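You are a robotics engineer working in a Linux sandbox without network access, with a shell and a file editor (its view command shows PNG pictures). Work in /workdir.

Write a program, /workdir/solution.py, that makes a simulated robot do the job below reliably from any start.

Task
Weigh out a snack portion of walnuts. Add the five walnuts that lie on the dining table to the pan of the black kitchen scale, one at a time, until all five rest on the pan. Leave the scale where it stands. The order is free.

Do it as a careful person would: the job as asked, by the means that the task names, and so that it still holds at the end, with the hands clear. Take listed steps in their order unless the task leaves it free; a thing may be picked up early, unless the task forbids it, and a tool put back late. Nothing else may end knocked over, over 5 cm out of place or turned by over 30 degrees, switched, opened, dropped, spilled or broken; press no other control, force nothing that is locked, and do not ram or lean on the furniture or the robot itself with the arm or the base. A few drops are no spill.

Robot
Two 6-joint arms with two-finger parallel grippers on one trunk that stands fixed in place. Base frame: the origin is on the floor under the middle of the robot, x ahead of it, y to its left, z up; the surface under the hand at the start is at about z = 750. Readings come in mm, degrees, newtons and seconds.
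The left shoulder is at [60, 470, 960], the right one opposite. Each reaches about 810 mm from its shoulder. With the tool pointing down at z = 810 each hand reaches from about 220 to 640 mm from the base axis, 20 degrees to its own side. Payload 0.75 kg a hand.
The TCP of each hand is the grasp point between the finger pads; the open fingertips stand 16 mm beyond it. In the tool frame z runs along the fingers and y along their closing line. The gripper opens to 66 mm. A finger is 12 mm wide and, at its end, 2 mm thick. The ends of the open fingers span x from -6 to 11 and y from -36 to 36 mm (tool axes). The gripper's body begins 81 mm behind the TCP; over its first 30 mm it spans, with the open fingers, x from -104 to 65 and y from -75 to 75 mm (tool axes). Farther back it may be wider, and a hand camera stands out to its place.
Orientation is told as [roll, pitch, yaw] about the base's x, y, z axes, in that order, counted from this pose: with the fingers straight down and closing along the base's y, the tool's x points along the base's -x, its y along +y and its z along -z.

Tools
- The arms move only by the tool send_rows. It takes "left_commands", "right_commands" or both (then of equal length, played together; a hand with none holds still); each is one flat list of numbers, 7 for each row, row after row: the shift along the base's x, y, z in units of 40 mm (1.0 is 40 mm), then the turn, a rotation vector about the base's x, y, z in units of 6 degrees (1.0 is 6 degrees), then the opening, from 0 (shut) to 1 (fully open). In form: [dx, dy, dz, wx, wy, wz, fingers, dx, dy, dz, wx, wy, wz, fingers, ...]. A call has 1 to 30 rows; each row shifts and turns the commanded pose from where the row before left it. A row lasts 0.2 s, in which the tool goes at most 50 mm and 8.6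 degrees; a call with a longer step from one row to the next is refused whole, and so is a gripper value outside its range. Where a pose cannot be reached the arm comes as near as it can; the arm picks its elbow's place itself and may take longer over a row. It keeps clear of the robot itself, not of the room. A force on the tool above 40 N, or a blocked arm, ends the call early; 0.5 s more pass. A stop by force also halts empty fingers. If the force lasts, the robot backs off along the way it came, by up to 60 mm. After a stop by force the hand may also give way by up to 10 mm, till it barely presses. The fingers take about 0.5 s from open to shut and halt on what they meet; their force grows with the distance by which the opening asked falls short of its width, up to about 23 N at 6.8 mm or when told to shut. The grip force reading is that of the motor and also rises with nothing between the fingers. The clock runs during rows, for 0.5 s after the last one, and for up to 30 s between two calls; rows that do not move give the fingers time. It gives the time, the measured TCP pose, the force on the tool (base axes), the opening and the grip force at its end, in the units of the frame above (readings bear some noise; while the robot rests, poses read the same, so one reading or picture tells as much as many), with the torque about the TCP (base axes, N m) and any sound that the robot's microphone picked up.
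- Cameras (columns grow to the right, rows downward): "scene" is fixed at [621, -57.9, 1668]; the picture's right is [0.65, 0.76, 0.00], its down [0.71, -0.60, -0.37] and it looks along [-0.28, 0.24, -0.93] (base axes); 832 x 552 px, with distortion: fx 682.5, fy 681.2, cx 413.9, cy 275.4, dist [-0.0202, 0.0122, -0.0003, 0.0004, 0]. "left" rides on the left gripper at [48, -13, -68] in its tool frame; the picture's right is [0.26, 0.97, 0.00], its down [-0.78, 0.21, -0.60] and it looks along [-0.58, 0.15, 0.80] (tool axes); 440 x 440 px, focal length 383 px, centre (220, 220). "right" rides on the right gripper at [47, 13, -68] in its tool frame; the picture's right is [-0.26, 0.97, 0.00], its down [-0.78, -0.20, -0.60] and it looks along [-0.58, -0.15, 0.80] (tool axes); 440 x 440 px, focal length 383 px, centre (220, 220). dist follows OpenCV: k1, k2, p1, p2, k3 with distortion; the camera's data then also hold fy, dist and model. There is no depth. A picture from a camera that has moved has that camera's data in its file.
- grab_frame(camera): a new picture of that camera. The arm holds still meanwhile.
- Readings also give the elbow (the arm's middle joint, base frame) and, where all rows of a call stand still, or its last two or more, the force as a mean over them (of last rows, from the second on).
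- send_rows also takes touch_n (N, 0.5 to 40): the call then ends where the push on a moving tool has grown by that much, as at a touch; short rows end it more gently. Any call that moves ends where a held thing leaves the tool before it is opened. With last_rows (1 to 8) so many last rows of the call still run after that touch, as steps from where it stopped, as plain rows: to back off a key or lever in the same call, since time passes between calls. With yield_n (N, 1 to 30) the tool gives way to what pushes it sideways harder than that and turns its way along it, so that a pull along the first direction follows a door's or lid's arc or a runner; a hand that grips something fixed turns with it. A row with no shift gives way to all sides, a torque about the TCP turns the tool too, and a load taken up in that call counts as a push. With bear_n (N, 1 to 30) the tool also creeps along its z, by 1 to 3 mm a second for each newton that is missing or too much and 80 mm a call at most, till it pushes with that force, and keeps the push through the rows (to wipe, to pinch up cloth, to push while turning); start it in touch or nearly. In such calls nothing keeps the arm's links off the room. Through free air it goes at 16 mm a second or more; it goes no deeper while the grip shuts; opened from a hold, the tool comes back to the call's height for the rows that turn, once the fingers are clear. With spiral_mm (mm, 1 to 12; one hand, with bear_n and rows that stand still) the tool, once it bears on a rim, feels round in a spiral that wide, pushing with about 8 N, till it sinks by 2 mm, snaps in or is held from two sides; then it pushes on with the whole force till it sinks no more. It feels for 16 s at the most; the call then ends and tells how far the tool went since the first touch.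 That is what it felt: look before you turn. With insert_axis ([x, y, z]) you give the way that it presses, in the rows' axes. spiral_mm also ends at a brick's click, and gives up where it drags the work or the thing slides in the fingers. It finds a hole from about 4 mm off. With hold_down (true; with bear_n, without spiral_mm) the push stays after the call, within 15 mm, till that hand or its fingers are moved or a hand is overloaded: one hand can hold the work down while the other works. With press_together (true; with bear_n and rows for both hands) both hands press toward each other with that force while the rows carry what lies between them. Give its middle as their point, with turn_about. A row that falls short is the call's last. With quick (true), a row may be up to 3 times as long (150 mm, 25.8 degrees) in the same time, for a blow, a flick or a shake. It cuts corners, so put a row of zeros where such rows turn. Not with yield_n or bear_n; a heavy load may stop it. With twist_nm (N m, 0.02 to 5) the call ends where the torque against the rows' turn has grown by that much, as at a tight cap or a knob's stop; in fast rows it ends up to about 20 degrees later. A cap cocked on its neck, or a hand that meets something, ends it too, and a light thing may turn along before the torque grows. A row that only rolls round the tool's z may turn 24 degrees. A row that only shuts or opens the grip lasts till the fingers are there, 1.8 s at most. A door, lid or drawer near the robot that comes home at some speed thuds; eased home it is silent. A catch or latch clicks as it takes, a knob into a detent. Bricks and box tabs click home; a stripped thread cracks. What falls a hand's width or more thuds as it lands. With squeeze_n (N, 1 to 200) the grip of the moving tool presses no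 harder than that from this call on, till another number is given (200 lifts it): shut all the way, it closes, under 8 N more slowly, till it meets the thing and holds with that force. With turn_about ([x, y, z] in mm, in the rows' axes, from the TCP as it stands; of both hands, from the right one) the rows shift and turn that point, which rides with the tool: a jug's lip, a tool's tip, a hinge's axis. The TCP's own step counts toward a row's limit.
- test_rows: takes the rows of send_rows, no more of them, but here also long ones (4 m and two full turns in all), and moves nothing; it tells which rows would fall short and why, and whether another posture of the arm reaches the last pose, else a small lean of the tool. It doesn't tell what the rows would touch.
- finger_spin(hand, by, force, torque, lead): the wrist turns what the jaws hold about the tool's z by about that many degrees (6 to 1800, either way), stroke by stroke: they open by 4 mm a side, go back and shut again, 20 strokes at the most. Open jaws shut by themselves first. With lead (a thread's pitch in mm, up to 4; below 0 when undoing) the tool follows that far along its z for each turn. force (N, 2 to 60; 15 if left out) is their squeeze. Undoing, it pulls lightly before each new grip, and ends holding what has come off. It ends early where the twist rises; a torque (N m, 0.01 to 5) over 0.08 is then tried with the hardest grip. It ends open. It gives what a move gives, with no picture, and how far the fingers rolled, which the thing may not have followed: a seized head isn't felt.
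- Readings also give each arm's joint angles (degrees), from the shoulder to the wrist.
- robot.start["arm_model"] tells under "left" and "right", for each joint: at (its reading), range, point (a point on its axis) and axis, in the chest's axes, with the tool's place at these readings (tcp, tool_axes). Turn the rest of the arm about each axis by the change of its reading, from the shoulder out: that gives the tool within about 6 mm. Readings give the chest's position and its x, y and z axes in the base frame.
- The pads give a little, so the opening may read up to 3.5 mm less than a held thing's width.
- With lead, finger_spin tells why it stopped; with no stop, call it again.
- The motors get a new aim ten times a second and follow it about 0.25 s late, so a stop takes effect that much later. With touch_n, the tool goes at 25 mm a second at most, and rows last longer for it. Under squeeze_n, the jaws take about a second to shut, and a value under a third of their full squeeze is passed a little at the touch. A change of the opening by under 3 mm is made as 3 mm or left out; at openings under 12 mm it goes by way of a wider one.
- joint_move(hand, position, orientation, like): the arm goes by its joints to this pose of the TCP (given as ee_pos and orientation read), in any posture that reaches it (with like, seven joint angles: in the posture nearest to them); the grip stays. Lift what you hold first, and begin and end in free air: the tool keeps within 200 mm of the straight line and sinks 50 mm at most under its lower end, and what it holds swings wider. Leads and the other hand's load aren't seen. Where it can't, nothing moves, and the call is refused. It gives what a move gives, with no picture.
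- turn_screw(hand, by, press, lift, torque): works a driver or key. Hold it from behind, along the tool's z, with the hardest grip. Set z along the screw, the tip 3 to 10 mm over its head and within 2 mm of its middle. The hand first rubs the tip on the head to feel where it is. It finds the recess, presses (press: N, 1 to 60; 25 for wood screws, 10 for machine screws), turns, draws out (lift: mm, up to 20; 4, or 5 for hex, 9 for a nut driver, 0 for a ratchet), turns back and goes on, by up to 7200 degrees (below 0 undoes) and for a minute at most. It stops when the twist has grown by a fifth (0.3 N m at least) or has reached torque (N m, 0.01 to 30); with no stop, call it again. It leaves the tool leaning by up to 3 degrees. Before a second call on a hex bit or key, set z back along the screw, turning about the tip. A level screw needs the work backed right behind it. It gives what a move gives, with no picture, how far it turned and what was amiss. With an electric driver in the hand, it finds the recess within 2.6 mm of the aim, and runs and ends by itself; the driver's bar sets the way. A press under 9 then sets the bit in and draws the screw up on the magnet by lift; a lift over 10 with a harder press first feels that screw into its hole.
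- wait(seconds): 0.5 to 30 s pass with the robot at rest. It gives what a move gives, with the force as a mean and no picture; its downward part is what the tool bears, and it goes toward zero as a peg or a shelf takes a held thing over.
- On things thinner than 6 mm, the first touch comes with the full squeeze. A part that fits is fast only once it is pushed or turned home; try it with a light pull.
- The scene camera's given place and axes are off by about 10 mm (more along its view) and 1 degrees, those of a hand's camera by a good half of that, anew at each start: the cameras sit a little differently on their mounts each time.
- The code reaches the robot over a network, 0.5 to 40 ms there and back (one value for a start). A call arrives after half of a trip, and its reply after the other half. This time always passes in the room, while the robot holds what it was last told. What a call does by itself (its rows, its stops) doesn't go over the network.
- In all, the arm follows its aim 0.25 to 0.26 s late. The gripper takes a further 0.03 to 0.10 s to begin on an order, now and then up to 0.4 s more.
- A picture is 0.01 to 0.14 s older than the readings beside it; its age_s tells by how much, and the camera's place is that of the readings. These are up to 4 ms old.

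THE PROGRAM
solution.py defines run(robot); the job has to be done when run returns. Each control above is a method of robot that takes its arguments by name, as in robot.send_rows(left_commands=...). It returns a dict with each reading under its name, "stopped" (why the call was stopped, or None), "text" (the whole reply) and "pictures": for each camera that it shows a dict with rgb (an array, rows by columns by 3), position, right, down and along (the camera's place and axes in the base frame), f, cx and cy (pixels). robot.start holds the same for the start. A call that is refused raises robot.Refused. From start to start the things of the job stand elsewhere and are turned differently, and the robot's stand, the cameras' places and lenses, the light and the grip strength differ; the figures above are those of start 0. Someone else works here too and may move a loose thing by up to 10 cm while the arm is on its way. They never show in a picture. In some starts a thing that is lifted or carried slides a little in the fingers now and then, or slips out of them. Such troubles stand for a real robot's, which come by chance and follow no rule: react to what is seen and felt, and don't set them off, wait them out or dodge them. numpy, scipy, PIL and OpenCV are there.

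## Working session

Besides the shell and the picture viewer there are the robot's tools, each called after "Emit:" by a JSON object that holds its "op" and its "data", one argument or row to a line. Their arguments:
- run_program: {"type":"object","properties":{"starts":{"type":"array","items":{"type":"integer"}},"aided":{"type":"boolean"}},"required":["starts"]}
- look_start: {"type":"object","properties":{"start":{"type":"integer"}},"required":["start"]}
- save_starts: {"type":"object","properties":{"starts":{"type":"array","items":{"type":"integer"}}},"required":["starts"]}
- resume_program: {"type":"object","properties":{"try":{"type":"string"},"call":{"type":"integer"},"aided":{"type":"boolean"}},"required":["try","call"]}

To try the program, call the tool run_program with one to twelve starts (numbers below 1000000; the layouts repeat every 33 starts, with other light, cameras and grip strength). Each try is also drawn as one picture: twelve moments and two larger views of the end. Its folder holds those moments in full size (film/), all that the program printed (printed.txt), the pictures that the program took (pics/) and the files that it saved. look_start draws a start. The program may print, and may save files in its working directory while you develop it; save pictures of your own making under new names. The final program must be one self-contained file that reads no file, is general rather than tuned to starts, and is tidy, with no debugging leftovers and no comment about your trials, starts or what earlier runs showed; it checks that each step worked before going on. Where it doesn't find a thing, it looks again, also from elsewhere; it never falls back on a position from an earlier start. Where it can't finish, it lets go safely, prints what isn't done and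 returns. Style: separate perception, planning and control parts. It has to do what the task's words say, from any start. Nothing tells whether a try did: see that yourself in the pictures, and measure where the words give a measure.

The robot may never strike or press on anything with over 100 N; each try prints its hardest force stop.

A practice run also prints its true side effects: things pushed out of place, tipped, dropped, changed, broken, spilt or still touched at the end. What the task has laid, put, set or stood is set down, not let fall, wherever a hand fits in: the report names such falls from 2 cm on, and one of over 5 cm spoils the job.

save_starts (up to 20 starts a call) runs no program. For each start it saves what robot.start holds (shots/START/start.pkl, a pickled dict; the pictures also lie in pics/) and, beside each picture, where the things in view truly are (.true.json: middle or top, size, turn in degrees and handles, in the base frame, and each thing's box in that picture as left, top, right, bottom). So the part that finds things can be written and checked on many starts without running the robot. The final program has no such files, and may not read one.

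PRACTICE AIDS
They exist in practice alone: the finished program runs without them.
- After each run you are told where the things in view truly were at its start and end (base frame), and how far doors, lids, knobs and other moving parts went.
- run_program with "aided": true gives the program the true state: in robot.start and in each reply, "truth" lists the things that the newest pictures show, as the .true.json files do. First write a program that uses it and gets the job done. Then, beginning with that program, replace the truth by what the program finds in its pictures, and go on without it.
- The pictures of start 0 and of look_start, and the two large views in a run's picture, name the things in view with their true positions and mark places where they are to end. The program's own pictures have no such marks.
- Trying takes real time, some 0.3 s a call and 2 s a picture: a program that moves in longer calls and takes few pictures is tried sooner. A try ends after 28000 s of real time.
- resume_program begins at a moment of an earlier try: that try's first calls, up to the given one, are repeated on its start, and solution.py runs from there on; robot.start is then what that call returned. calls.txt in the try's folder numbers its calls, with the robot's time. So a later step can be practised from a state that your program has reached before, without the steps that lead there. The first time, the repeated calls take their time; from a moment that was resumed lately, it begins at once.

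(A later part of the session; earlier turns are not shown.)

```bash
cd /workdir && wc -l core.py && sed -n 1,420p core.py
```

```text
1296 core.py
"""Puts the five walnuts on the pan of the kitchen scale, one at a time.

Perception   finds walnuts, the scale, other things and the fingertips in pictures.
Estimation   fits the cameras' and arms' errors and the walnuts' places to all sightings.
Planning     chooses the arm, the hand's attitude, the place on the pan and the way there.
Control      moves the soft, sticky arms to a pose and works the fingers.
Task         runs survey, pick and place, and checks every step.

Lengths are in mm and angles in radians. A pose is (position, rotation matrix) in the base frame.
"""
import copy
import itertools
from contextlib import suppress
from dataclasses import dataclass, replace

import cv2
import numpy as np
from scipy import ndimage
from scipy.optimize import least_squares, lsq_linear, minimize
from scipy.spatial.transform import Rotation

SIDES = ("left", "right")
UP = np.array([0.0, 0.0, 1.0])
TOOL_DOWN = np.diag([-1.0, 1.0, -1.0])

WALNUTS = 5
WALNUT_RADIUS = 13.0
WALNUT_HALF_HEIGHT = 11.0
OUTLINE_RADIUS = 12.7

TABLE_Z = 750.0
PAN_Z = TABLE_Z + 18.0
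DECK_X, DECK_Z = 180.0, 835.0  # front edge and top of the robot's own deck

# In the scale's own axes: from its middle, away from the display and across.
SCALE_HALF = np.array([110.0, 85.0])
PAN_MIDDLE, PAN_HALF = np.array([18.0, 0.0]), np.array([70.0, 73.0])
DISPLAY_MIDDLE, DISPLAY_HALF = np.array([-87.0, 0.0]), np.array([13.0, 30.0])
TARE_BUTTON = np.array([-86.0, -55.0])

# In the tool's axes.
FULL_OPENING = 66.0
TIP_X, TIP_Z, TIP_HALF_WIDTH = 2.8, 16.0, 5.0


def unit(v):
    return v / np.linalg.norm(v, axis=-1, keepdims=True)


def turned(rotvec):
    return Rotation.from_rotvec(rotvec).as_matrix()


def turn_between(start, end):
    return Rotation.from_matrix(end @ start.T).as_rotvec()


def box_distance(points, half):
    """Signed distance from a box that is centred on the origin."""
    beyond = np.abs(points) - half
    return np.linalg.norm(np.maximum(beyond, 0), axis=-1) + np.minimum(beyond.max(axis=-1), 0)


def with_height(xy, z):
    xy = np.asarray(xy, float)
    return np.concatenate([xy, np.full_like(xy[..., :1], z)], axis=-1)


def grid(xs, ys):
    return np.stack(np.meshgrid(xs, ys, indexing="ij"), axis=-1)


# ---------------------------------------------------------------- perception

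def sample(image, px):
    """Bilinear samples of an image at a two-dimensional array of pixel positions."""
    px = np.clip(px, -1e4, 1e4).astype(np.float32)
    return cv2.remap(image, px[..., 0], px[..., 1], cv2.INTER_LINEAR, borderMode=cv2.BORDER_REPLICATE)


class View:
    """One picture: its camera model, and colour ratios that shadows hardly change."""

    def __init__(self, picture):
        rgb = np.asarray(picture["rgb"], np.float32)
        self.size = np.array(rgb.shape[1::-1])
        self.position = np.array(picture["position"], float)
        self.axes = np.column_stack([picture["right"], picture["down"], picture["along"]]).astype(float)
        self.focal = np.array([picture["f"], picture.get("fy", picture["f"])], float)
        self.centre = np.array([picture["cx"], picture["cy"]], float) - 0.5
        self.dist = np.array(picture.get("dist", np.zeros(5)), float)
        log = np.log(cv2.GaussianBlur(rgb, (0, 0), 0.8) + 4.0)
        self.light = log.mean(axis=2)
        self.red = log[..., 0] - log[..., 1]
        self.warm = log[..., 1] - log[..., 2]
        self.brown = self.red + self.warm
        self.yellow = self.warm - 0.8 * self.red

    def placed(self, position, axes):
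        """The same picture with its camera in another place."""
        view = copy.copy(self)
        view.position, view.axes = position, axes
        return view

    def _distortion(self, xy):
        k1, k2, p1, p2, k3 = self.dist
        x, y = xy[..., 0], xy[..., 1]
        r2 = np.minimum(x * x + y * y, 1.5)
        radial = r2 * (k1 + r2 * (k2 + r2 * k3))
        return np.stack([x * radial + 2 * p1 * x * y + p2 * (r2 + 2 * x * x),
                         y * radial + 2 * p2 * x * y + p1 * (r2 + 2 * y * y)], axis=-1)

    def project(self, points):
        local = (points - self.position) @ self.axes
        xy = local[..., :2] / np.maximum(local[..., 2:], 1e-3)
        return (xy + self._distortion(xy)) * self.focal + self.centre

    def rays(self, px):
        xy = seen = (px - self.centre) / self.focal
        for _ in range(4):
            xy = seen - self._distortion(xy)
        return unit(with_height(xy, 1.0) @ self.axes.T)

    def on_level(self, px, z):
        rays = self.rays(px)
        return self.position + rays * (z - self.position[2]) / np.minimum(rays[..., 2:], -1e-3)

    def shows(self, px, margin=0):
        return np.all((px >= margin) & (px <= self.size - 1 - margin), axis=-1)


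@dataclass
class Sighting:
    """A walnut's outline in one picture."""
    pixel: np.ndarray
    radius: float
    local: np.ndarray  # its middle in the camera's axes, with the distance judged from its size
    support: float  # the share of the outline that was seen


def blob_candidates(view, smallest, largest):
    """Middles and radii of patches that are yellower than what is around them."""
    plausible = (view.red > 0.0) & (view.warm < 0.75) & (view.light > 3.0)
    level = np.median(view.yellow[plausible]) if plausible.any() else 0.0
    tan = np.where(plausible, np.clip(view.yellow, level - 0.1, level + 0.3), level).astype(np.float32)
    found = []
    for radius in np.geomspace(smallest, largest, 2 + int(4 * np.log(largest / smallest))):
        step = max(1, int(radius / 5))
        small = cv2.resize(tan, None, fx=1 / step, fy=1 / step, interpolation=cv2.INTER_AREA)
        r = radius / step
        response = cv2.GaussianBlur(small, (0, 0), 0.5 * r) - cv2.GaussianBlur(small, (0, 0), r)
        peak = cv2.dilate(response, np.ones((2 * int(r) + 1,) * 2, np.uint8))
        for row, col in np.argwhere((response >= peak) & (response > 0.03)):
            found.append((response[row, col], (np.array([col, row]) + 0.5) * step - 0.5, radius))
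    kept = []
    for _, pixel, radius in sorted(found, key=lambda blob: -blob[0])[:400]:
        if all(np.hypot(*(pixel - p)) > 0.5 * r or not 0.7 < radius / r < 1.4 for p, r in kept):
            kept.append((pixel, radius))
    return kept[:100]


def trace_outline(view, pixel, radius, count=48):
    """The points around a tan blob at which its colour ends; none for a blob of another colour."""
    angle = np.linspace(0, 2 * np.pi, count, endpoint=False)
    way = np.stack([np.cos(angle), np.sin(angle)], axis=-1)
    step, span, core = 0.025 * radius, 8, 22
    px = pixel + way[:, None] * (step * np.arange(72))[:, None]
    yellow, red, warm = (sample(channel, px) for channel in (view.yellow, view.red, view.warm))
    own_yellow, own_red, own_warm = (np.median(channel[:, :core]) for channel in (yellow, red, warm))
    if not (0.02 < own_red < 0.5 and 0.18 < own_warm < 0.7):
        return np.empty((0, 2))
    change = np.maximum(np.abs(yellow - own_yellow), np.abs(red - own_red) - 0.1)
    total = np.cumsum(cv2.GaussianBlur(np.minimum(change, 0.25), (0, 0), sigmaX=1.5, sigmaY=0.3), axis=1)
    rise = (total[:, 2 * span:] - 2 * total[:, span:-span] + total[:, :-2 * span]) / span
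    rise[:, :core - span] = 0
    edge = pixel + way * ((rise.argmax(axis=1) + span + 0.5) * step)[:, None]
    return edge[(rise.max(axis=1) > 0.045) & view.shows(edge, 2)]


def fit_cone(rays, slack):
    """Axis, half angle and members of the cone on which most of the rays lie."""
    order = np.random.default_rng(0).permuted(np.tile(np.arange(len(rays)), (60, 1)), axis=1)
    a, b, c = rays[order[:, :3].T]
    axes = unit(np.cross(b - a, c - a) + 1e-15)
    angles = np.arccos(np.minimum(np.abs(rays @ axes.T), 1))
    miss = np.abs(angles - angles[order[:, 0], np.arange(len(order))])
    members = miss[:, np.minimum(miss, slack).sum(axis=0).argmin()] < slack
    for _ in range(2):
        cone = np.linalg.lstsq(rays[members], np.ones(members.sum()), rcond=None)[0]
        half = np.arccos(min(1 / np.linalg.norm(cone), 1 - 1e-9))
        members = np.abs(np.arccos(np.clip(rays @ unit(cone), -1, 1)) - half) < slack
        if members.sum() < 3:
            break
    return unit(cone), half, members


def fit_walnut(view, pixel, radius, count=48):
    """Fits the outline of a squat ball to a blob, in a space stretched to make it round."""
    stretch = np.array([1.0, 1.0, WALNUT_RADIUS / WALNUT_HALF_HEIGHT])
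    for _ in range(3):
        edge = trace_outline(view, pixel, radius, count)
        if len(edge) < 0.4 * count:
            return None
        axis, half, members = fit_cone(unit(view.rays(edge) * stretch), (0.06 * radius + 0.5) / view.focal[0])
        if members.sum() < count / 3:
            return None
        offset = axis * OUTLINE_RADIUS / np.sin(half) / stretch
        pixel, before = view.project(view.position + offset), radius
        radius = np.linalg.norm(edge[members] - pixel, axis=1).mean()
        if not 0.55 < radius / before < 1.6:
            return None
    return Sighting(pixel, radius, offset @ view.axes, members.sum() / count)


def find_walnuts(view, nearest, farthest):
    """The walnut outlines between two distances from the camera, the most complete first."""
    size = view.focal[0] * OUTLINE_RADIUS
    fits = (fit_walnut(view, *blob) for blob in blob_candidates(view, size / farthest, size / nearest))
    kept = []
    for fit in sorted((f for f in fits if f and f.support >= 0.58), key=lambda f: -f.support):
        if all(np.hypot(*(fit.pixel - k.pixel)) > 0.8 * max(k.radius, fit.radius) for k in kept):
            kept.append(fit)
    return kept


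@dataclass
class Scale:
    middle: np.ndarray
    heading: float

    @property
    def axes(self):
        return turned(self.heading * UP)[:2, :2]

    def to_base(self, local):
        return self.middle + local @ self.axes.T

    def to_local(self, points):
        return (points[..., :2] - self.middle) @ self.axes

    def covers(self, point):
        return box_distance(self.to_local(point), SCALE_HALF) < 0

    def has_on_pan(self, point):
        return box_distance(self.to_local(point) - PAN_MIDDLE, PAN_HALF) < -WALNUT_RADIUS

    def distance(self, points):
        local = np.concatenate([self.to_local(points), points[..., 2:] - TABLE_Z], axis=-1)
        return box_distance(local, np.append(SCALE_HALF, PAN_Z - TABLE_Z))


def scale_templates(local):
    """Weights that answer to the scale's grey body on wood and to its bright display."""
    def contrast(inside, outside):
        return (inside / inside.sum() - outside / outside.sum()).astype(np.float32)

    rim = box_distance(local, SCALE_HALF - 20) - 20
    window = box_distance(local - DISPLAY_MIDDLE, DISPLAY_HALF)
    return (contrast((rim > -14) & (rim < 0), (rim > 0) & (rim < 14)),
            contrast(window < 0, (window > 2) & (window < 14) & (rim < 0)))


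def find_scale(view):
    """The scale's place and heading, matched in a view from above; None if it does not show."""
    level, cell = (TABLE_Z + PAN_Z) / 2 + 3, 4.0
    cells = grid(np.arange(0, 950, cell), np.arange(-850, 850, cell))
    px = view.project(with_height(cells, level))
    wood = np.median(sample(view.brown, px)[view.shows(px) & (cells[..., 0] > 250)])
    grey = np.clip((wood + 0.1 - view.brown) / 0.5, 0, 1).astype(np.float32)
    grey_map, light_map = sample(grey, px), sample(view.light, px)
    window = grid(*[cell * np.arange(-38, 39)] * 2)
    best = (-np.inf, None)
    for heading in np.radians(np.arange(0, 360, 5)):
        body, display = scale_templates(Scale(np.zeros(2), heading).to_local(window))
        score = cv2.filter2D(grey_map, -1, body) + 0.25 * np.clip(cv2.filter2D(light_map, -1, display), -1, 1)
        index = np.unravel_index(score.argmax(), score.shape)
        best = max(best, (score[index], (*cells[index], heading)), key=lambda match: match[0])

    local = grid(np.arange(-125.0, 126, 2), np.arange(-101.0, 102, 2))
    body, display = scale_templates(local)

    def answer(channel, weights, x):
        points = with_height(Scale(x[:2], x[2]).to_base(local), level)
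        return np.sum(weights * sample(channel, view.project(points)))

    start = np.array(best[1])
    x = minimize(lambda x: -answer(grey, body, x), start, method="Nelder-Mead",
                 options={"initial_simplex": start + np.vstack([np.zeros(3), np.diag([3, 3, 0.04])]),
                          "xatol": 0.2, "fatol": 1e-3}).x
    found = answer(grey, body, x) > 0.25 and answer(view.light, display, x) > 0.15
    return Scale(x[:2], x[2]) if found else None


def scale_has_left(before, after, scale):
    """Whether wood now shows where the scale stood. The grey arm in front of it makes no difference."""
    local = grid(np.arange(-136.0, 137, 4), np.arange(-112.0, 113, 4))
    rim = box_distance(local, SCALE_HALF)
    px = before.project(with_height(scale.to_base(local), PAN_Z))
    old, new = sample(before.brown, px), sample(after.brown, px)
    halfway = (np.median(old[rim < -6]) + np.median(old[rim > 10])) / 2
    return np.mean(((new > halfway) & (old < halfway))[rim < -6]) > 0.05


def find_clutter(view, scale, walnuts):
    """The pixels that show neither bare table nor the scale nor a walnut.

    Glare and shadows change the wood's colour gradually, whereas things have sharp borders.
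    """
    sharp = np.zeros(view.brown.shape, bool)
    for channel in (view.brown, view.yellow):
        sharp |= ndimage.gaussian_gradient_magnitude(channel, 1.6) > 0.026
    regions, _ = ndimage.label(~sharp)
    around = grid(*[np.arange(-250.0, 251, 5)] * 2).reshape(-1, 2)
    around = around[np.abs(box_distance(around, SCALE_HALF) - 50) < 30]
    px = view.project(with_height(scale.to_base(around), TABLE_Z))
    cols, rows = np.round(px[view.shows(px)]).astype(int).T
    votes = np.bincount(regions[rows, cols])
    table = np.isin(regions, 1 + np.flatnonzero(votes[1:] > 0.1 * len(rows)))
    wood = np.median(view.yellow[rows, cols])
    table &= np.abs(cv2.GaussianBlur(view.yellow, (0, 0), 2) - wood) < 0.25

    free = cv2.dilate(table.astype(np.uint8), cv2.getStructuringElement(cv2.MORPH_ELLIPSE, (5, 5)))
    corners = scale.to_base(grid([-1, 1], [-1, 1]).reshape(-1, 2) * (SCALE_HALF + 7))
    outline = view.project(np.vstack([with_height(corners, TABLE_Z), with_height(corners, PAN_Z)]))
    cv2.fillConvexPoly(free, cv2.convexHull(np.round(outline).astype(np.int32)), 1)
    for walnut in walnuts:
        cv2.circle(free, tuple(np.round(walnut.pixel).astype(int).tolist()), int(walnut.radius + 5), 1, -1)
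    return cv2.morphologyEx(1 - free, cv2.MORPH_OPEN, cv2.getStructuringElement(cv2.MORPH_ELLIPSE, (13, 13)))


class FingerGauge:
    """Finds how far a hand's camera sits from its stated place, by the open fingers' outline."""

    # Per finger: outer edge, tip and inner edge, each from point to point, with the grip shut.
    EDGES = np.array([
        [[13.0, 12.9, -10], [7.1, 3.4, 16]], [[7.1, -0.2, 16], [-2.4, -0.2, 16]], [[-2.4, -0.2, 16], [-11.5, 2.2, -10]],
        [[8.0, -3.2, 16], [13.9, -13.0, -10]], [[-1.8, -0.8, 16], [8.0, -0.8, 16]], [[-11.0, -3.4, -10], [-1.8, -0.8, 16]]])

    def __init__(self):
        self.brightest = -np.inf
        self.offset = None
        self.share = 0.0
        ends = self.EDGES + np.repeat([0.5, -0.5], 3)[:, None, None] * np.array([0, FULL_OPENING, 0])
        along = ends[:, 1] - ends[:, 0]
        self.points = (ends[:, :1] + along[:, None] * np.linspace(0.12, 0.88, 10)[:, None]).reshape(-1, 3)
        self.directions = np.repeat(unit(along), 10, axis=0)

    def add(self, view):
        """Takes a view, placed in the tool's axes, of the fully open fingers.

        The dark fingers stay put in every view, so each pixel's brightest value shows their outline best.
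        """
        if self.share > 0.9:
            return
        self.brightest = np.maximum(self.brightest, view.light)
        for light in (view.light, self.brightest):
            offset, share = self._fit(view, light)
            if share > max(self.share, 0.7):
                self.offset, self.share = offset, share

    def _fit(self, view, light):
        """The camera's offset, and the share of the worse finger's outline that agrees with it."""
        mount = np.append(self._search(view, light), np.zeros(3))
        for _ in range(3):
            edge, normal, seen = self._trace(view, light, mount)

            def miss(x):
                return np.sum((view.project(self._placed(x)) - edge) * normal, axis=1)

            mount = least_squares(lambda x: np.append(miss(x) * seen, x[3:] / 0.7), mount, loss="cauchy").x
        fits = (seen & (np.abs(miss(mount)) < 0.8)).reshape(2, -1).sum(axis=1)
        shown = view.shows(edge, 5).reshape(2, -1).sum(axis=1)
        return mount[:3], np.min(fits / np.maximum(shown, 20))

    def _placed(self, mount):
        """The outline's points for a camera that is shifted (mm) and turned (degrees) on its mount."""
        return self.points @ turned(np.radians(mount[3:])).T - mount[:3]

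    def _outline(self, view, mount):
        px = view.project(self._placed(mount))
        along = unit(view.project(self._placed(mount) + self.directions) - px)
        return px, np.stack([-along[:, 1], along[:, 0]], axis=-1)

    def _search(self, view, light):
        across = np.arange(-24.0, 24.1)
        offsets = np.stack(np.meshgrid(across, across, np.arange(-27.0, 27.1, 3)), axis=-1).reshape(-1, 3)
        offsets = offsets[np.linalg.norm(offsets, axis=1) < 27] @ view.axes.T
        _, normal = self._outline(view, np.zeros(6))
        px = view.project(self.points[::2] - offsets[:, None])
        light = cv2.GaussianBlur(light, (0, 0), 1.5)
        step = np.clip(sample(light, px + 4 * normal[::2]) - sample(light, px - 4 * normal[::2]), -0.3, 0.5)
        return offsets[np.sum(step * view.shows(px, 4), axis=1).argmax()]

    def _trace(self, view, light, mount):
        px, normal = self._outline(view, mount)
        steps = np.arange(-6, 6.1, 0.25)
        profile = np.exp(sample(light, px[:, None] + normal[:, None] * steps[:, None]))
        best = (profile[:, 6:] - profile[:, :-6]).argmax(axis=1)
        rows = np.arange(len(px))
        seen = (profile[rows, best + 6] > 1.15 * profile[rows, best]) & view.shows(px, 5)
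        return px + normal * steps[best + 3, None], normal, seen


# ---------------------------------------------------------------- kinematics

class Chain:
    """The six working joints of one arm."""

    WORKING = [0, 1, 3, 4, 5, 6]

    def __init__(self, model, chest):
        self.rest = np.radians(model["at"])[self.WORKING]
        self.points = np.array(model["point"])[self.WORKING] + chest
        self.axes = unit(np.array(model["axis"])[self.WORKING])
        self.tcp = np.array(model["tcp"]) + chest
        self.tool = Rotation.from_matrix(np.array(model["tool_axes"]).T).as_matrix()
        self.shoulder, elbow, wrist = self.points[[1, 2, 4]]
        self.upper_arm = np.linalg.norm(elbow - self.shoulder)
        self.forearm = np.linalg.norm(wrist - elbow)
        self.hand = np.linalg.norm(self.tcp - wrist)
```

```bash
cd /workdir && sed -n 420,860p core.py
```

```text
        self.hand = np.linalg.norm(self.tcp - wrist)
        upper = elbow - self.shoulder
        slant = np.arctan2(upper @ np.cross(self.axes[1], UP), upper[2])
        self.farthest_slant = slant + np.radians(model["range"][1][1]) - self.rest[1]  # of the upper arm

    def forward(self, joints):
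        """The tool's pose, and its Jacobian (shift over turn)."""
        rotation, shift, axes, points = np.eye(3), np.zeros(3), [], []
        for axis, point, turn in zip(self.axes, self.points, turned(self.axes * (joints - self.rest)[:, None])):
            axes.append(rotation @ axis)
            points.append(rotation @ point + shift)
            shift = shift + rotation @ (point - turn @ point)
            rotation = rotation @ turn
        tcp = rotation @ self.tcp + shift
        return (tcp, rotation @ self.tool), np.hstack([np.cross(axes, tcp - np.array(points)), axes]).T

    def solve(self, pose, joints):
        """The joint angles for a pose, near those given."""
        weights = np.repeat([1.0, self.hand], 3)
        for _ in range(40):
            (tcp, rotation), jacobian = self.forward(joints)
            error = weights * np.append(pose[0] - tcp, turn_between(rotation, pose[1]))
            if np.linalg.norm(error) < 0.03:
                break
            jacobian = weights[:, None] * jacobian
            step = np.linalg.solve(jacobian.T @ jacobian + 25 * np.eye(6), jacobian.T @ error)
            joints = joints + step / max(1.0, np.abs(step).max() / 0.2)
        return joints

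    def posture(self, tcp, rotation):
        """The places of wrist and elbow for one pose or for arrays of poses."""
        wrist = tcp - self.hand * rotation[..., 2]
        span = np.linalg.norm(wrist - self.shoulder, axis=-1, keepdims=True)
        way = (wrist - self.shoulder) / span
        along = (span ** 2 + self.upper_arm ** 2 - self.forearm ** 2) / (2 * span)
        aside = np.sqrt(np.maximum(self.upper_arm ** 2 - along ** 2, 0))
        return wrist, self.shoulder + along * way + aside * unit(UP - way[..., 2:] * way)

    def within_reach(self, pose, spare=5.0):
        """The pose, drawn in toward the shoulder if it lies too far out."""
        out = self.posture(*pose)[0] - self.shoulder
        allowed = np.sqrt(max((self.upper_arm + self.forearm - spare) ** 2 - out[2] ** 2, 0))
        excess = max(np.hypot(*out[:2]) - allowed, 0)
        return pose[0] - excess * with_height(unit(out[:2]), 0), pose[1]

    def azimuth(self, point):
        return np.arctan2(*(point - self.shoulder)[1::-1])

    def between(self, start, end, shares):
        """Poses on the way that swings round the shoulder from one pose to another."""
        ends = [(np.hypot(*(p - self.shoulder)[:2]), self.azimuth(p), p[2]) for p in (start[0], end[0])]
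        radius, azimuth, z = (np.array(ends[0]) + np.outer(shares, np.subtract(ends[1], ends[0]))).T
        positions = np.column_stack([self.shoulder[0] + radius * np.cos(azimuth),
                                     self.shoulder[1] + radius * np.sin(azimuth), z])
        swing = ends[1][1] - ends[0][1]
        own_turn = turn_between(start[1], turned(-swing * UP) @ end[1])
        return positions, turned(np.outer(shares, swing * UP)) @ turned(np.outer(shares, own_turn)) @ start[1]

    def error_modes(self, joints):
        """How each source of error shifts and turns the tool away from its reading.

        The sources: the joints' zeros, the arm's foot, the camera's tilt, and bending under weight.
        """
        (_, rotation), jacobian = self.forward(joints)
        tilt = np.vstack([np.zeros((3, 2)), rotation[:, :2]])
        return np.hstack([jacobian, np.eye(6)[:, :3], tilt, jacobian[:, 1:3] * jacobian[2, 1:3] / 500])


# ---------------------------------------------------------------- estimation

@dataclass
class Shot:
    """A view, with the read pose of the body that bears the camera and that body's error modes."""
    camera: str
    view: View
    pose: tuple
    modes: np.ndarray


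@dataclass(eq=False)
class Walnut:
    """A walnut for as long as it lies in one place."""
    index: int
    z: float


class World:
    """Fits the errors of cameras and arms and the walnuts' places to all sightings so far."""

    MODES, MOUNT, EDGE, BLOCK = slice(0, 13), slice(13, 16), 16, 17
    CAMERAS = ("scene",) + SIDES

    def __init__(self):
        degree, fixed = np.radians(1), 1e-6
        scene = [10, 10, 15] + [degree] * 3 + [fixed] * 10 + [0.7]
        hand = [0.6 * degree] * 3 + [2.5 * degree] * 3 + [6, 6, 3] + [0.6 * degree] * 2 + [0.2 * degree] * 2
        hand += [6, 6, 6, 0.7]
        self.spread = np.array(scene + hand + hand)
        self.prior = np.zeros(len(self.spread))
        self.x = self.prior.copy()
        self.covariance = np.diag(self.spread ** 2)
        self.records = []
        self.walnuts = []

    def _block(self, camera):
        start = self.CAMERAS.index(camera) * self.BLOCK
        return np.arange(start, start + self.BLOCK)

    def set_mount(self, camera, offset):
        index = self._block(camera)[self.MOUNT]
        self.prior[index], self.spread[index] = offset, 0.3
        self._fit()

    def place(self, walnut):
        return np.append(self.x[walnut.index:walnut.index + 2], walnut.z)

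    def shifted(self, camera, pose, modes, sign=1):
        """A read pose turned into the true one or, with sign -1, the other way."""
        twist = sign * modes @ self.x[self._block(camera)[self.MODES]]
        return pose[0] + twist[:3], turned(twist[3:]) @ pose[1]

    def corrected(self, shot):
        """The shot's view from where its camera truly was."""
        position, rotation = self.shifted(shot.camera, shot.pose, shot.modes)
        lever = (shot.view.position - shot.pose[0]) @ shot.pose[1] + self.x[self._block(shot.camera)[self.MOUNT]]
        return shot.view.placed(position + rotation @ lever, rotation @ shot.pose[1].T @ shot.view.axes)

    def observe(self, shot, sightings, scale):
        """Works in those sightings of a shot that lie on a surface, and returns them by walnut."""
        view = self.corrected(shot)
        sightings = [s for s in sightings if self._resting_place(view, s, scale) is not None][:WALNUTS + 1]
        matches = self._match(shot, sightings)
        self.records += [self._record(shot, s, w) for s, w in zip(sightings, matches) if w]
        self._fit()
        view, seen = self.corrected(shot), {}
        for sighting, walnut in zip(sightings, matches):
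            place = self._resting_place(view, sighting, scale)
            if walnut is None and place is not None and sighting.support > 0.7:
                walnut = self._add(place)
                self.records.append(self._record(shot, sighting, walnut))
            if walnut:
                seen[walnut] = sighting
        self._fit()
        return seen

    def forget(self, walnut):
        if walnut in self.walnuts:
            self.walnuts.remove(walnut)

    @staticmethod
    def _resting_place(view, sighting, scale):
        """Where the sighting would lie on scale or table, if its size fits that distance."""
        place = view.on_level(sighting.pixel, PAN_Z + WALNUT_HALF_HEIGHT)
        if not scale.covers(place):
            place = view.on_level(sighting.pixel, TABLE_Z + WALNUT_HALF_HEIGHT)
        ratio = np.linalg.norm(sighting.local) / np.linalg.norm(place - view.position)
        return place if 0.78 < ratio < 1.2 else None

    def _add(self, place):
        self.walnuts.append(Walnut(len(self.x), place[2]))
        self.x, self.prior = np.append(self.x, place[:2]), np.append(self.prior, place[:2])
        self.spread = np.append(self.spread, [200.0, 200.0])
        return self.walnuts[-1]

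    def _record(self, shot, sighting, walnut):
        position, rotation = shot.pose
        distance = np.linalg.norm(sighting.local)
        noise = (0.4 + 0.0015 * distance) / sighting.support ** 2
        return (self._block(shot.camera), shot.modes, position, rotation, (shot.view.position - position) @ rotation,
                rotation.T @ shot.view.axes, walnut.index, walnut.z, sighting.local, sighting.radius, noise)

    def _linearise(self, records):
        """The records' misses (across, down, in size) in units of their noise, and the derivatives."""
        block, modes, position, rotation, lever, axes, index, z, local, radius, noise = map(np.array, zip(*records))
        distance = np.linalg.norm(local, axis=1)

        def misses(x):
            own = x[block]
            twist = np.einsum("nij,nj->ni", modes, own[:, self.MODES])
            place = np.column_stack([x[index], x[index + 1], z])
            in_body = np.einsum("ni,nij->nj", place - position - twist[:, :3], turned(twist[:, 3:]) @ rotation)
            seen = np.einsum("ni,nij->nj", in_body - lever - own[:, self.MOUNT], axes)
            aside = (unit(seen) - unit(local))[:, :2] * (distance / noise)[:, None]
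            size = radius * (distance / np.linalg.norm(seen, axis=1) - 1) + own[:, self.EDGE]
            return np.column_stack([aside, size / (0.4 + 0.02 * radius)]).ravel()

        here = misses(self.x)
        steps = 1e-3 * self.spread
        return here, np.column_stack([misses(self.x + step) - here for step in np.diag(steps)]) / steps

    def _fit(self):
        if not self.records:
            return
        for _ in range(4):
            miss, slope = self._linearise(self.records)
            weight = np.repeat(1 / (1 + np.sum(miss.reshape(-1, 3) ** 2, axis=1) / 25), 3)
            slope = slope * self.spread
            inverse = np.linalg.inv(slope.T @ (weight[:, None] * slope) + np.eye(len(self.x)))
            self.x = self.x - self.spread * (inverse @ (slope.T @ (weight * miss) + (self.x - self.prior) / self.spread))
        self.covariance = inverse * np.outer(self.spread, self.spread)

    def _match(self, shot, sightings):
        """For each sighting the known walnut, or None, so that all agree best with one camera error."""
        pairs = list(itertools.product(range(len(sightings)), self.walnuts))
        if not pairs:
            return [None] * len(sightings)
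        miss, slope = self._linearise([self._record(shot, sightings[i], walnut) for i, walnut in pairs])
        scatter = slope @ self.covariance @ slope.T + np.eye(len(miss))

        def surprise(chosen):
            rows = [3 * k + axis for k in chosen for axis in (0, 1)]
            return miss[rows] @ np.linalg.solve(scatter[np.ix_(rows, rows)], miss[rows]) if rows else 0.0

        unmatched = 20.0
        options = [[None] + [k for k, pair in enumerate(pairs) if pair[0] == i and surprise([k]) < unmatched]
                   for i in range(len(sightings))]

        def cost(choice):
            chosen = [k for k in choice if k is not None]
            if len({pairs[k][1] for k in chosen}) < len(chosen):
                return np.inf
            return surprise(chosen) + unmatched * (len(choice) - len(chosen))

        return [None if k is None else pairs[k][1] for k in min(itertools.product(*options), key=cost)]


# ---------------------------------------------------------------- planning

GRASP_OPENING = 46.0
RELEASE_OPENING = 35.0
TIP_GAP = 2.0
WANTED_CLEARANCE, LEAST_CLEARANCE = 15.0, -8.0
SAME_PLACE = 20.0
TRAVEL_Z = TABLE_Z + 230.0
PARK_Z = TABLE_Z + 330.0

# Where the walnut is in the tool's axes at the stops on the way to it.
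APPROACH = np.array([[-45.0, 0, 165], [-8, 0, 80], [TIP_X, 0, 38]])


def hand_points(opening):
    """Points on the outside of the fingers, the rail, both camera blocks and the wrist."""
    points = []
    for z, back, front, thick in [(16, 8, -2, 2), (6, 11, -6, 7), (-8, 14, -11, 13), (-30, 22, -20, 22),
                                  (-55, 30, -30, 28), (-80, 30, -30, 28)]:
        inner, outer = opening / 2, opening / 2 + thick
        points += itertools.product(np.linspace(front, back, 3), (-outer, -inner, inner, outer), [z])
    points += itertools.product((-33, 0, 33), range(-75, 76, 25), (-80, -112))
    points += itertools.product((45, 66), (-28, 0, 28), (-68, -92))
    points += itertools.product((-60, -82, -104), (-22, 0, 22), [-98])
    points += itertools.product((-35, 35), (-35, 35), (-150, -200))
    return np.array(points, float)


def attitude(yaw, lean):
    """The fingers point down, lean forward along the yaw and close along a level line."""
    return turned(np.multiply.outer(yaw, UP)) @ turned(np.multiply.outer(lean, [0, -1.0, 0])) @ TOOL_DOWN


def grip_point(lean):
    """Where in the tool's axes a lying walnut is gripped, so that the tips just clear the surface."""
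    depth = (WALNUT_HALF_HEIGHT - TIP_GAP - TIP_HALF_WIDTH * np.abs(np.sin(lean))) / np.cos(lean)
    return np.stack(np.broadcast_arrays(TIP_X, 0.0, TIP_Z - depth), axis=-1)


def holding_at(point, rotation, held):
    """The pose in which a point of the tool's axes lies at a point of the base frame."""
    return point - np.einsum("...ij,...j->...i", rotation, held), rotation


def raised(pose, height):
    return pose[0] + height * UP, pose[1]


class Obstacles:
    """The space that things may take up: every upright column that is clutter all the way up."""

    CELL, TALLEST, UNSEEN_HEIGHT = 6.0, 120.0, 80.0

    def __init__(self, view, clutter, scale):
        self.scale = scale
        self.corner = with_height(scale.middle - 450, TABLE_Z)
        cells = self.corner[:2] + grid(*[np.arange(0, 900, self.CELL)] * 2)
        standing, layers = np.ones(cells.shape[:2], bool), []
        for height in np.arange(0, self.TALLEST + 60, self.CELL):
            px = view.project(with_height(cells, TABLE_Z + height))
            unseen = ~view.shows(px, -25) & (height <= self.UNSEEN_HEIGHT)
            standing = standing & ((sample(clutter, px) > 0) | unseen) & (height <= self.TALLEST)
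            layers.append(standing)
        solid = np.stack(layers, axis=-1)
        self.field = self.CELL * (ndimage.distance_transform_edt(~solid) - ndimage.distance_transform_edt(solid))

    def clearance(self, pose, points, walnuts, surface):
        """The least gap between the tool's points and anything but the surface under its tips."""
        spots = pose[0][..., None, :] + points @ np.swapaxes(pose[1], -1, -2)
        cells = np.moveaxis((spots - self.corner) / self.CELL, -1, 0)
        gap = ndimage.map_coordinates(self.field, cells, order=1, mode="nearest")
        gap = np.minimum(gap, np.where(points[:, 2] < -20, spots[..., 2] - surface, np.inf))
        gap = np.minimum(gap, box_distance(np.maximum(spots[..., ::2], 0), np.array([DECK_X, DECK_Z])))
        if surface < PAN_Z:
            gap = np.minimum(gap, self.scale.distance(spots))
        button = with_height(self.scale.to_base(TARE_BUTTON), PAN_Z - 8)
        for ball in [button, *walnuts]:
            gap = np.minimum(gap, np.linalg.norm(spots - ball, axis=-1) - WALNUT_RADIUS)
        return gap.min(axis=-1)


@dataclass
class Plan:
    side: str
    walnut: Walnut
    place: np.ndarray
    pick: np.ndarray  # the tool's rotation at the walnut
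    grip: np.ndarray
    spot: np.ndarray  # where the walnut goes, in the scale's axes
    drop: np.ndarray  # the tool's rotation there
    cost: float
    urgency: float


class Planner:
    YAWS, LEANS = np.radians(grid(np.r_[-105:-50:15, -50:51:5, 60:106:15], np.r_[-20:56:5]).reshape(-1, 2).T)
    PAN_SPOTS = PAN_MIDDLE + grid(*[[-38.0, 0.0, 38.0]] * 2).reshape(-1, 2)
    PAN_SPOT_COSTS = np.array([0, 8, 0, 8, 0, 8, 0, 8, 0])
    HANDOVER_COST = 200.0
    CARRY_HEIGHTS = np.array([18.0, 27.0, 36.0, 60.0, 100.0, 150.0])

    def __init__(self, chains, world, obstacles, failures):
        self.chains, self.world, self.obstacles, self.failures = chains, world, obstacles, failures

    def others(self, walnut):
        return [self.world.place(w) for w in self.world.walnuts if w is not walnut]

    def resting_point(self, spot):
        """Where a walnut's middle is when it lies on a spot."""
        surface = PAN_Z if box_distance(spot, SCALE_HALF) < 0 else TABLE_Z
        return with_height(self.obstacles.scale.to_base(spot), surface + WALNUT_HALF_HEIGHT)

    def room(self, point, walnut):
        """The gap round the walnut if it lay at a point."""
        return self.obstacles.clearance((point, np.eye(3)), np.zeros((1, 3)), self.others(walnut),
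                                        point[2] - WALNUT_HALF_HEIGHT) - WALNUT_RADIUS

    @staticmethod
    def posture_cost(chain, pose):
        """Grows as the arm gets stretched, low or folded or its wrist straight; infinite out of reach."""
        wrist, elbow = chain.posture(*pose)
        spare = chain.upper_arm + chain.forearm - np.linalg.norm(wrist - chain.shoulder, axis=-1)
        slant = np.arccos(unit(elbow - chain.shoulder)[..., 2])
        travel = np.degrees(chain.farthest_slant - slant)
        room = np.minimum(*(np.linalg.norm((p - chain.shoulder)[..., :2], axis=-1) for p in (wrist, pose[0])))
        bend = np.degrees(np.arccos(np.clip(np.sum(unit(wrist - elbow) * pose[1][..., 2], axis=-1), -1, 1)))
        shortfalls = [(50 - spare) / 10, (10 - travel) / 2, (210 - room) / 8, (30 - bend) / 3]
        cost = np.sum(np.maximum(shortfalls, 0) ** 2, axis=0)
        return np.where((spare > 12) & (travel > 2) & (room > 140) & (bend > 12) & (bend < 118), cost, np.inf)

    @staticmethod
    def crowding_cost(clearance):
        return np.where(clearance > LEAST_CLEARANCE, 0.3 * np.maximum(WANTED_CLEARANCE - clearance, 0) ** 2, np.inf)

    def attitudes(self, side, point):
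        """The tool's possible rotations at a point, and how awkward each is."""
        rotations = attitude(self.chains[side].azimuth(point) + self.YAWS, self.LEANS)
        return rotations, (self.LEANS / np.radians(12)) ** 2 + (self.YAWS / np.radians(40)) ** 2

    def pick_options(self, side, walnut, place):
        """For every attitude: the rotation, the cost of the posture and that of crowding."""
        rotations, cost = self.attitudes(side, place)
        for failure in self.failures:
            if failure.side == side and np.linalg.norm(failure.place - place) < SAME_PLACE:
                cost = cost + 10 + 20 * (np.linalg.norm(turn_between(failure.pick, rotations), axis=-1) < 0.3)
        stops = [(held, FULL_OPENING) for held in APPROACH[:-1]]
        stops += [(held, GRASP_OPENING) for held in (APPROACH[-1], [TIP_X, 0, 22], grip_point(self.LEANS))]
        posture, clearance = [], []
        for held, opening in stops:
            pose = holding_at(place, rotations, np.asarray(held))
            posture.append(self.posture_cost(self.chains[side], pose))
            clearance.append(self.obstacles.clearance(pose, hand_points(opening), self.others(walnut),
                                                      place[2] - WALNUT_HALF_HEIGHT))
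        return rotations, cost + np.max(posture, axis=0), self.crowding_cost(np.min(clearance, axis=0))

    def drop_options(self, side, walnut, spot):
        """For every attitude at a spot: the rotation and its cost."""
        point = self.resting_point(spot)
        rotations, cost = self.attitudes(side, point)
        pose = holding_at(point, rotations, grip_point(self.LEANS))
        room = self.room(point, walnut)
        clearance = self.obstacles.clearance(pose, hand_points(RELEASE_OPENING), self.others(walnut),
                                             point[2] - WALNUT_HALF_HEIGHT)
        cost = cost + self.posture_cost(self.chains[side], pose) + self.crowding_cost(np.minimum(room, clearance))
        return rotations, cost + (0 if room > 4 else np.inf)

    def handover_spots(self, side, walnut):
        """Spots on the table between walnut and scale, and what it costs the other arm to go on from there."""
        start = self.obstacles.scale.to_local(self.world.place(walnut))
        corners = grid([-1, 0, 1], [-1, 0, 1]).reshape(-1, 2) * SCALE_HALF
        spots = (start + np.multiply.outer([0.3, 0.5, 0.7, 0.85], corners - start)).reshape(-1, 2)
        spots = spots[box_distance(spots, SCALE_HALF) > WALNUT_RADIUS + 5]
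        other = SIDES[1 - SIDES.index(side)]
        onward = [self.pick_options(other, walnut, self.resting_point(spot))[1:] for spot in spots]
        return spots, self.HANDOVER_COST + np.array([np.min(posture + crowding) for posture, crowding in onward])

    def plan(self, side, walnut):
        """The cheapest way for one arm to move a walnut to the pan or else to the other arm; None if it can't."""
        place = self.world.place(walnut)
        picks = self.pick_options(side, walnut, place)
        if not np.isfinite(picks[1] + picks[2]).any():
            return None
        return (self._best(side, walnut, picks, self.PAN_SPOTS, self.PAN_SPOT_COSTS)
                or self._best(side, walnut, picks, *self.handover_spots(side, walnut)))

    def _best(self, side, walnut, picks, spots, spot_costs):
        """Pairs a pick with a drop, so that the walnut is tilted and turned little between them."""
        rotations, posture, crowding = picks
        change = (np.subtract.outer(self.LEANS, self.LEANS) / np.radians(10)) ** 2
        change += (np.subtract.outer(self.YAWS, self.YAWS) / np.radians(90)) ** 2
        place, plans = self.world.place(walnut), []
        for spot, spot_cost in zip(spots, spot_costs):
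            drops, drop_costs = self.drop_options(side, walnut, spot)
            distance = np.linalg.norm(self.resting_point(spot) - place)
            total = (posture + crowding)[:, None] + drop_costs + change + spot_cost + distance / 30
            pick, drop = np.unravel_index(total.argmin(), total.shape)
            if np.isfinite(total[pick, drop]):
                plans.append(Plan(side, walnut, place, rotations[pick], grip_point(self.LEANS[pick]), spot,
                                  drops[drop], total[pick, drop], drop_costs[drop] - crowding[pick]))
        return min(plans, key=lambda plan: plan.cost, default=None)

    def next_plan(self, walnuts):
        """The best arm for each walnut; first goes one that is easy to take and has few good spots."""
        plans = []
        for walnut in walnuts:
            options = [plan for plan in (self.plan(side, walnut) for side in SIDES) if plan]
            plans += sorted(options, key=lambda plan: plan.cost)[:1]
        return max(plans, key=lambda plan: plan.urgency, default=None)

    def carry_poses(self, side, start, end, walnut):
        """The lowest clear way from over the start to over the end; it may change height at the scale's rim."""
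        chain = self.chains[side]
        points = np.vstack([hand_points(2 * WALNUT_RADIUS), [TIP_X, 0, TIP_Z + 4]])
        positions, rotations = chain.between(start, end, np.linspace(0, 1, 40))
        levels = max(start[0][2], end[0][2]) + self.CARRY_HEIGHTS
```

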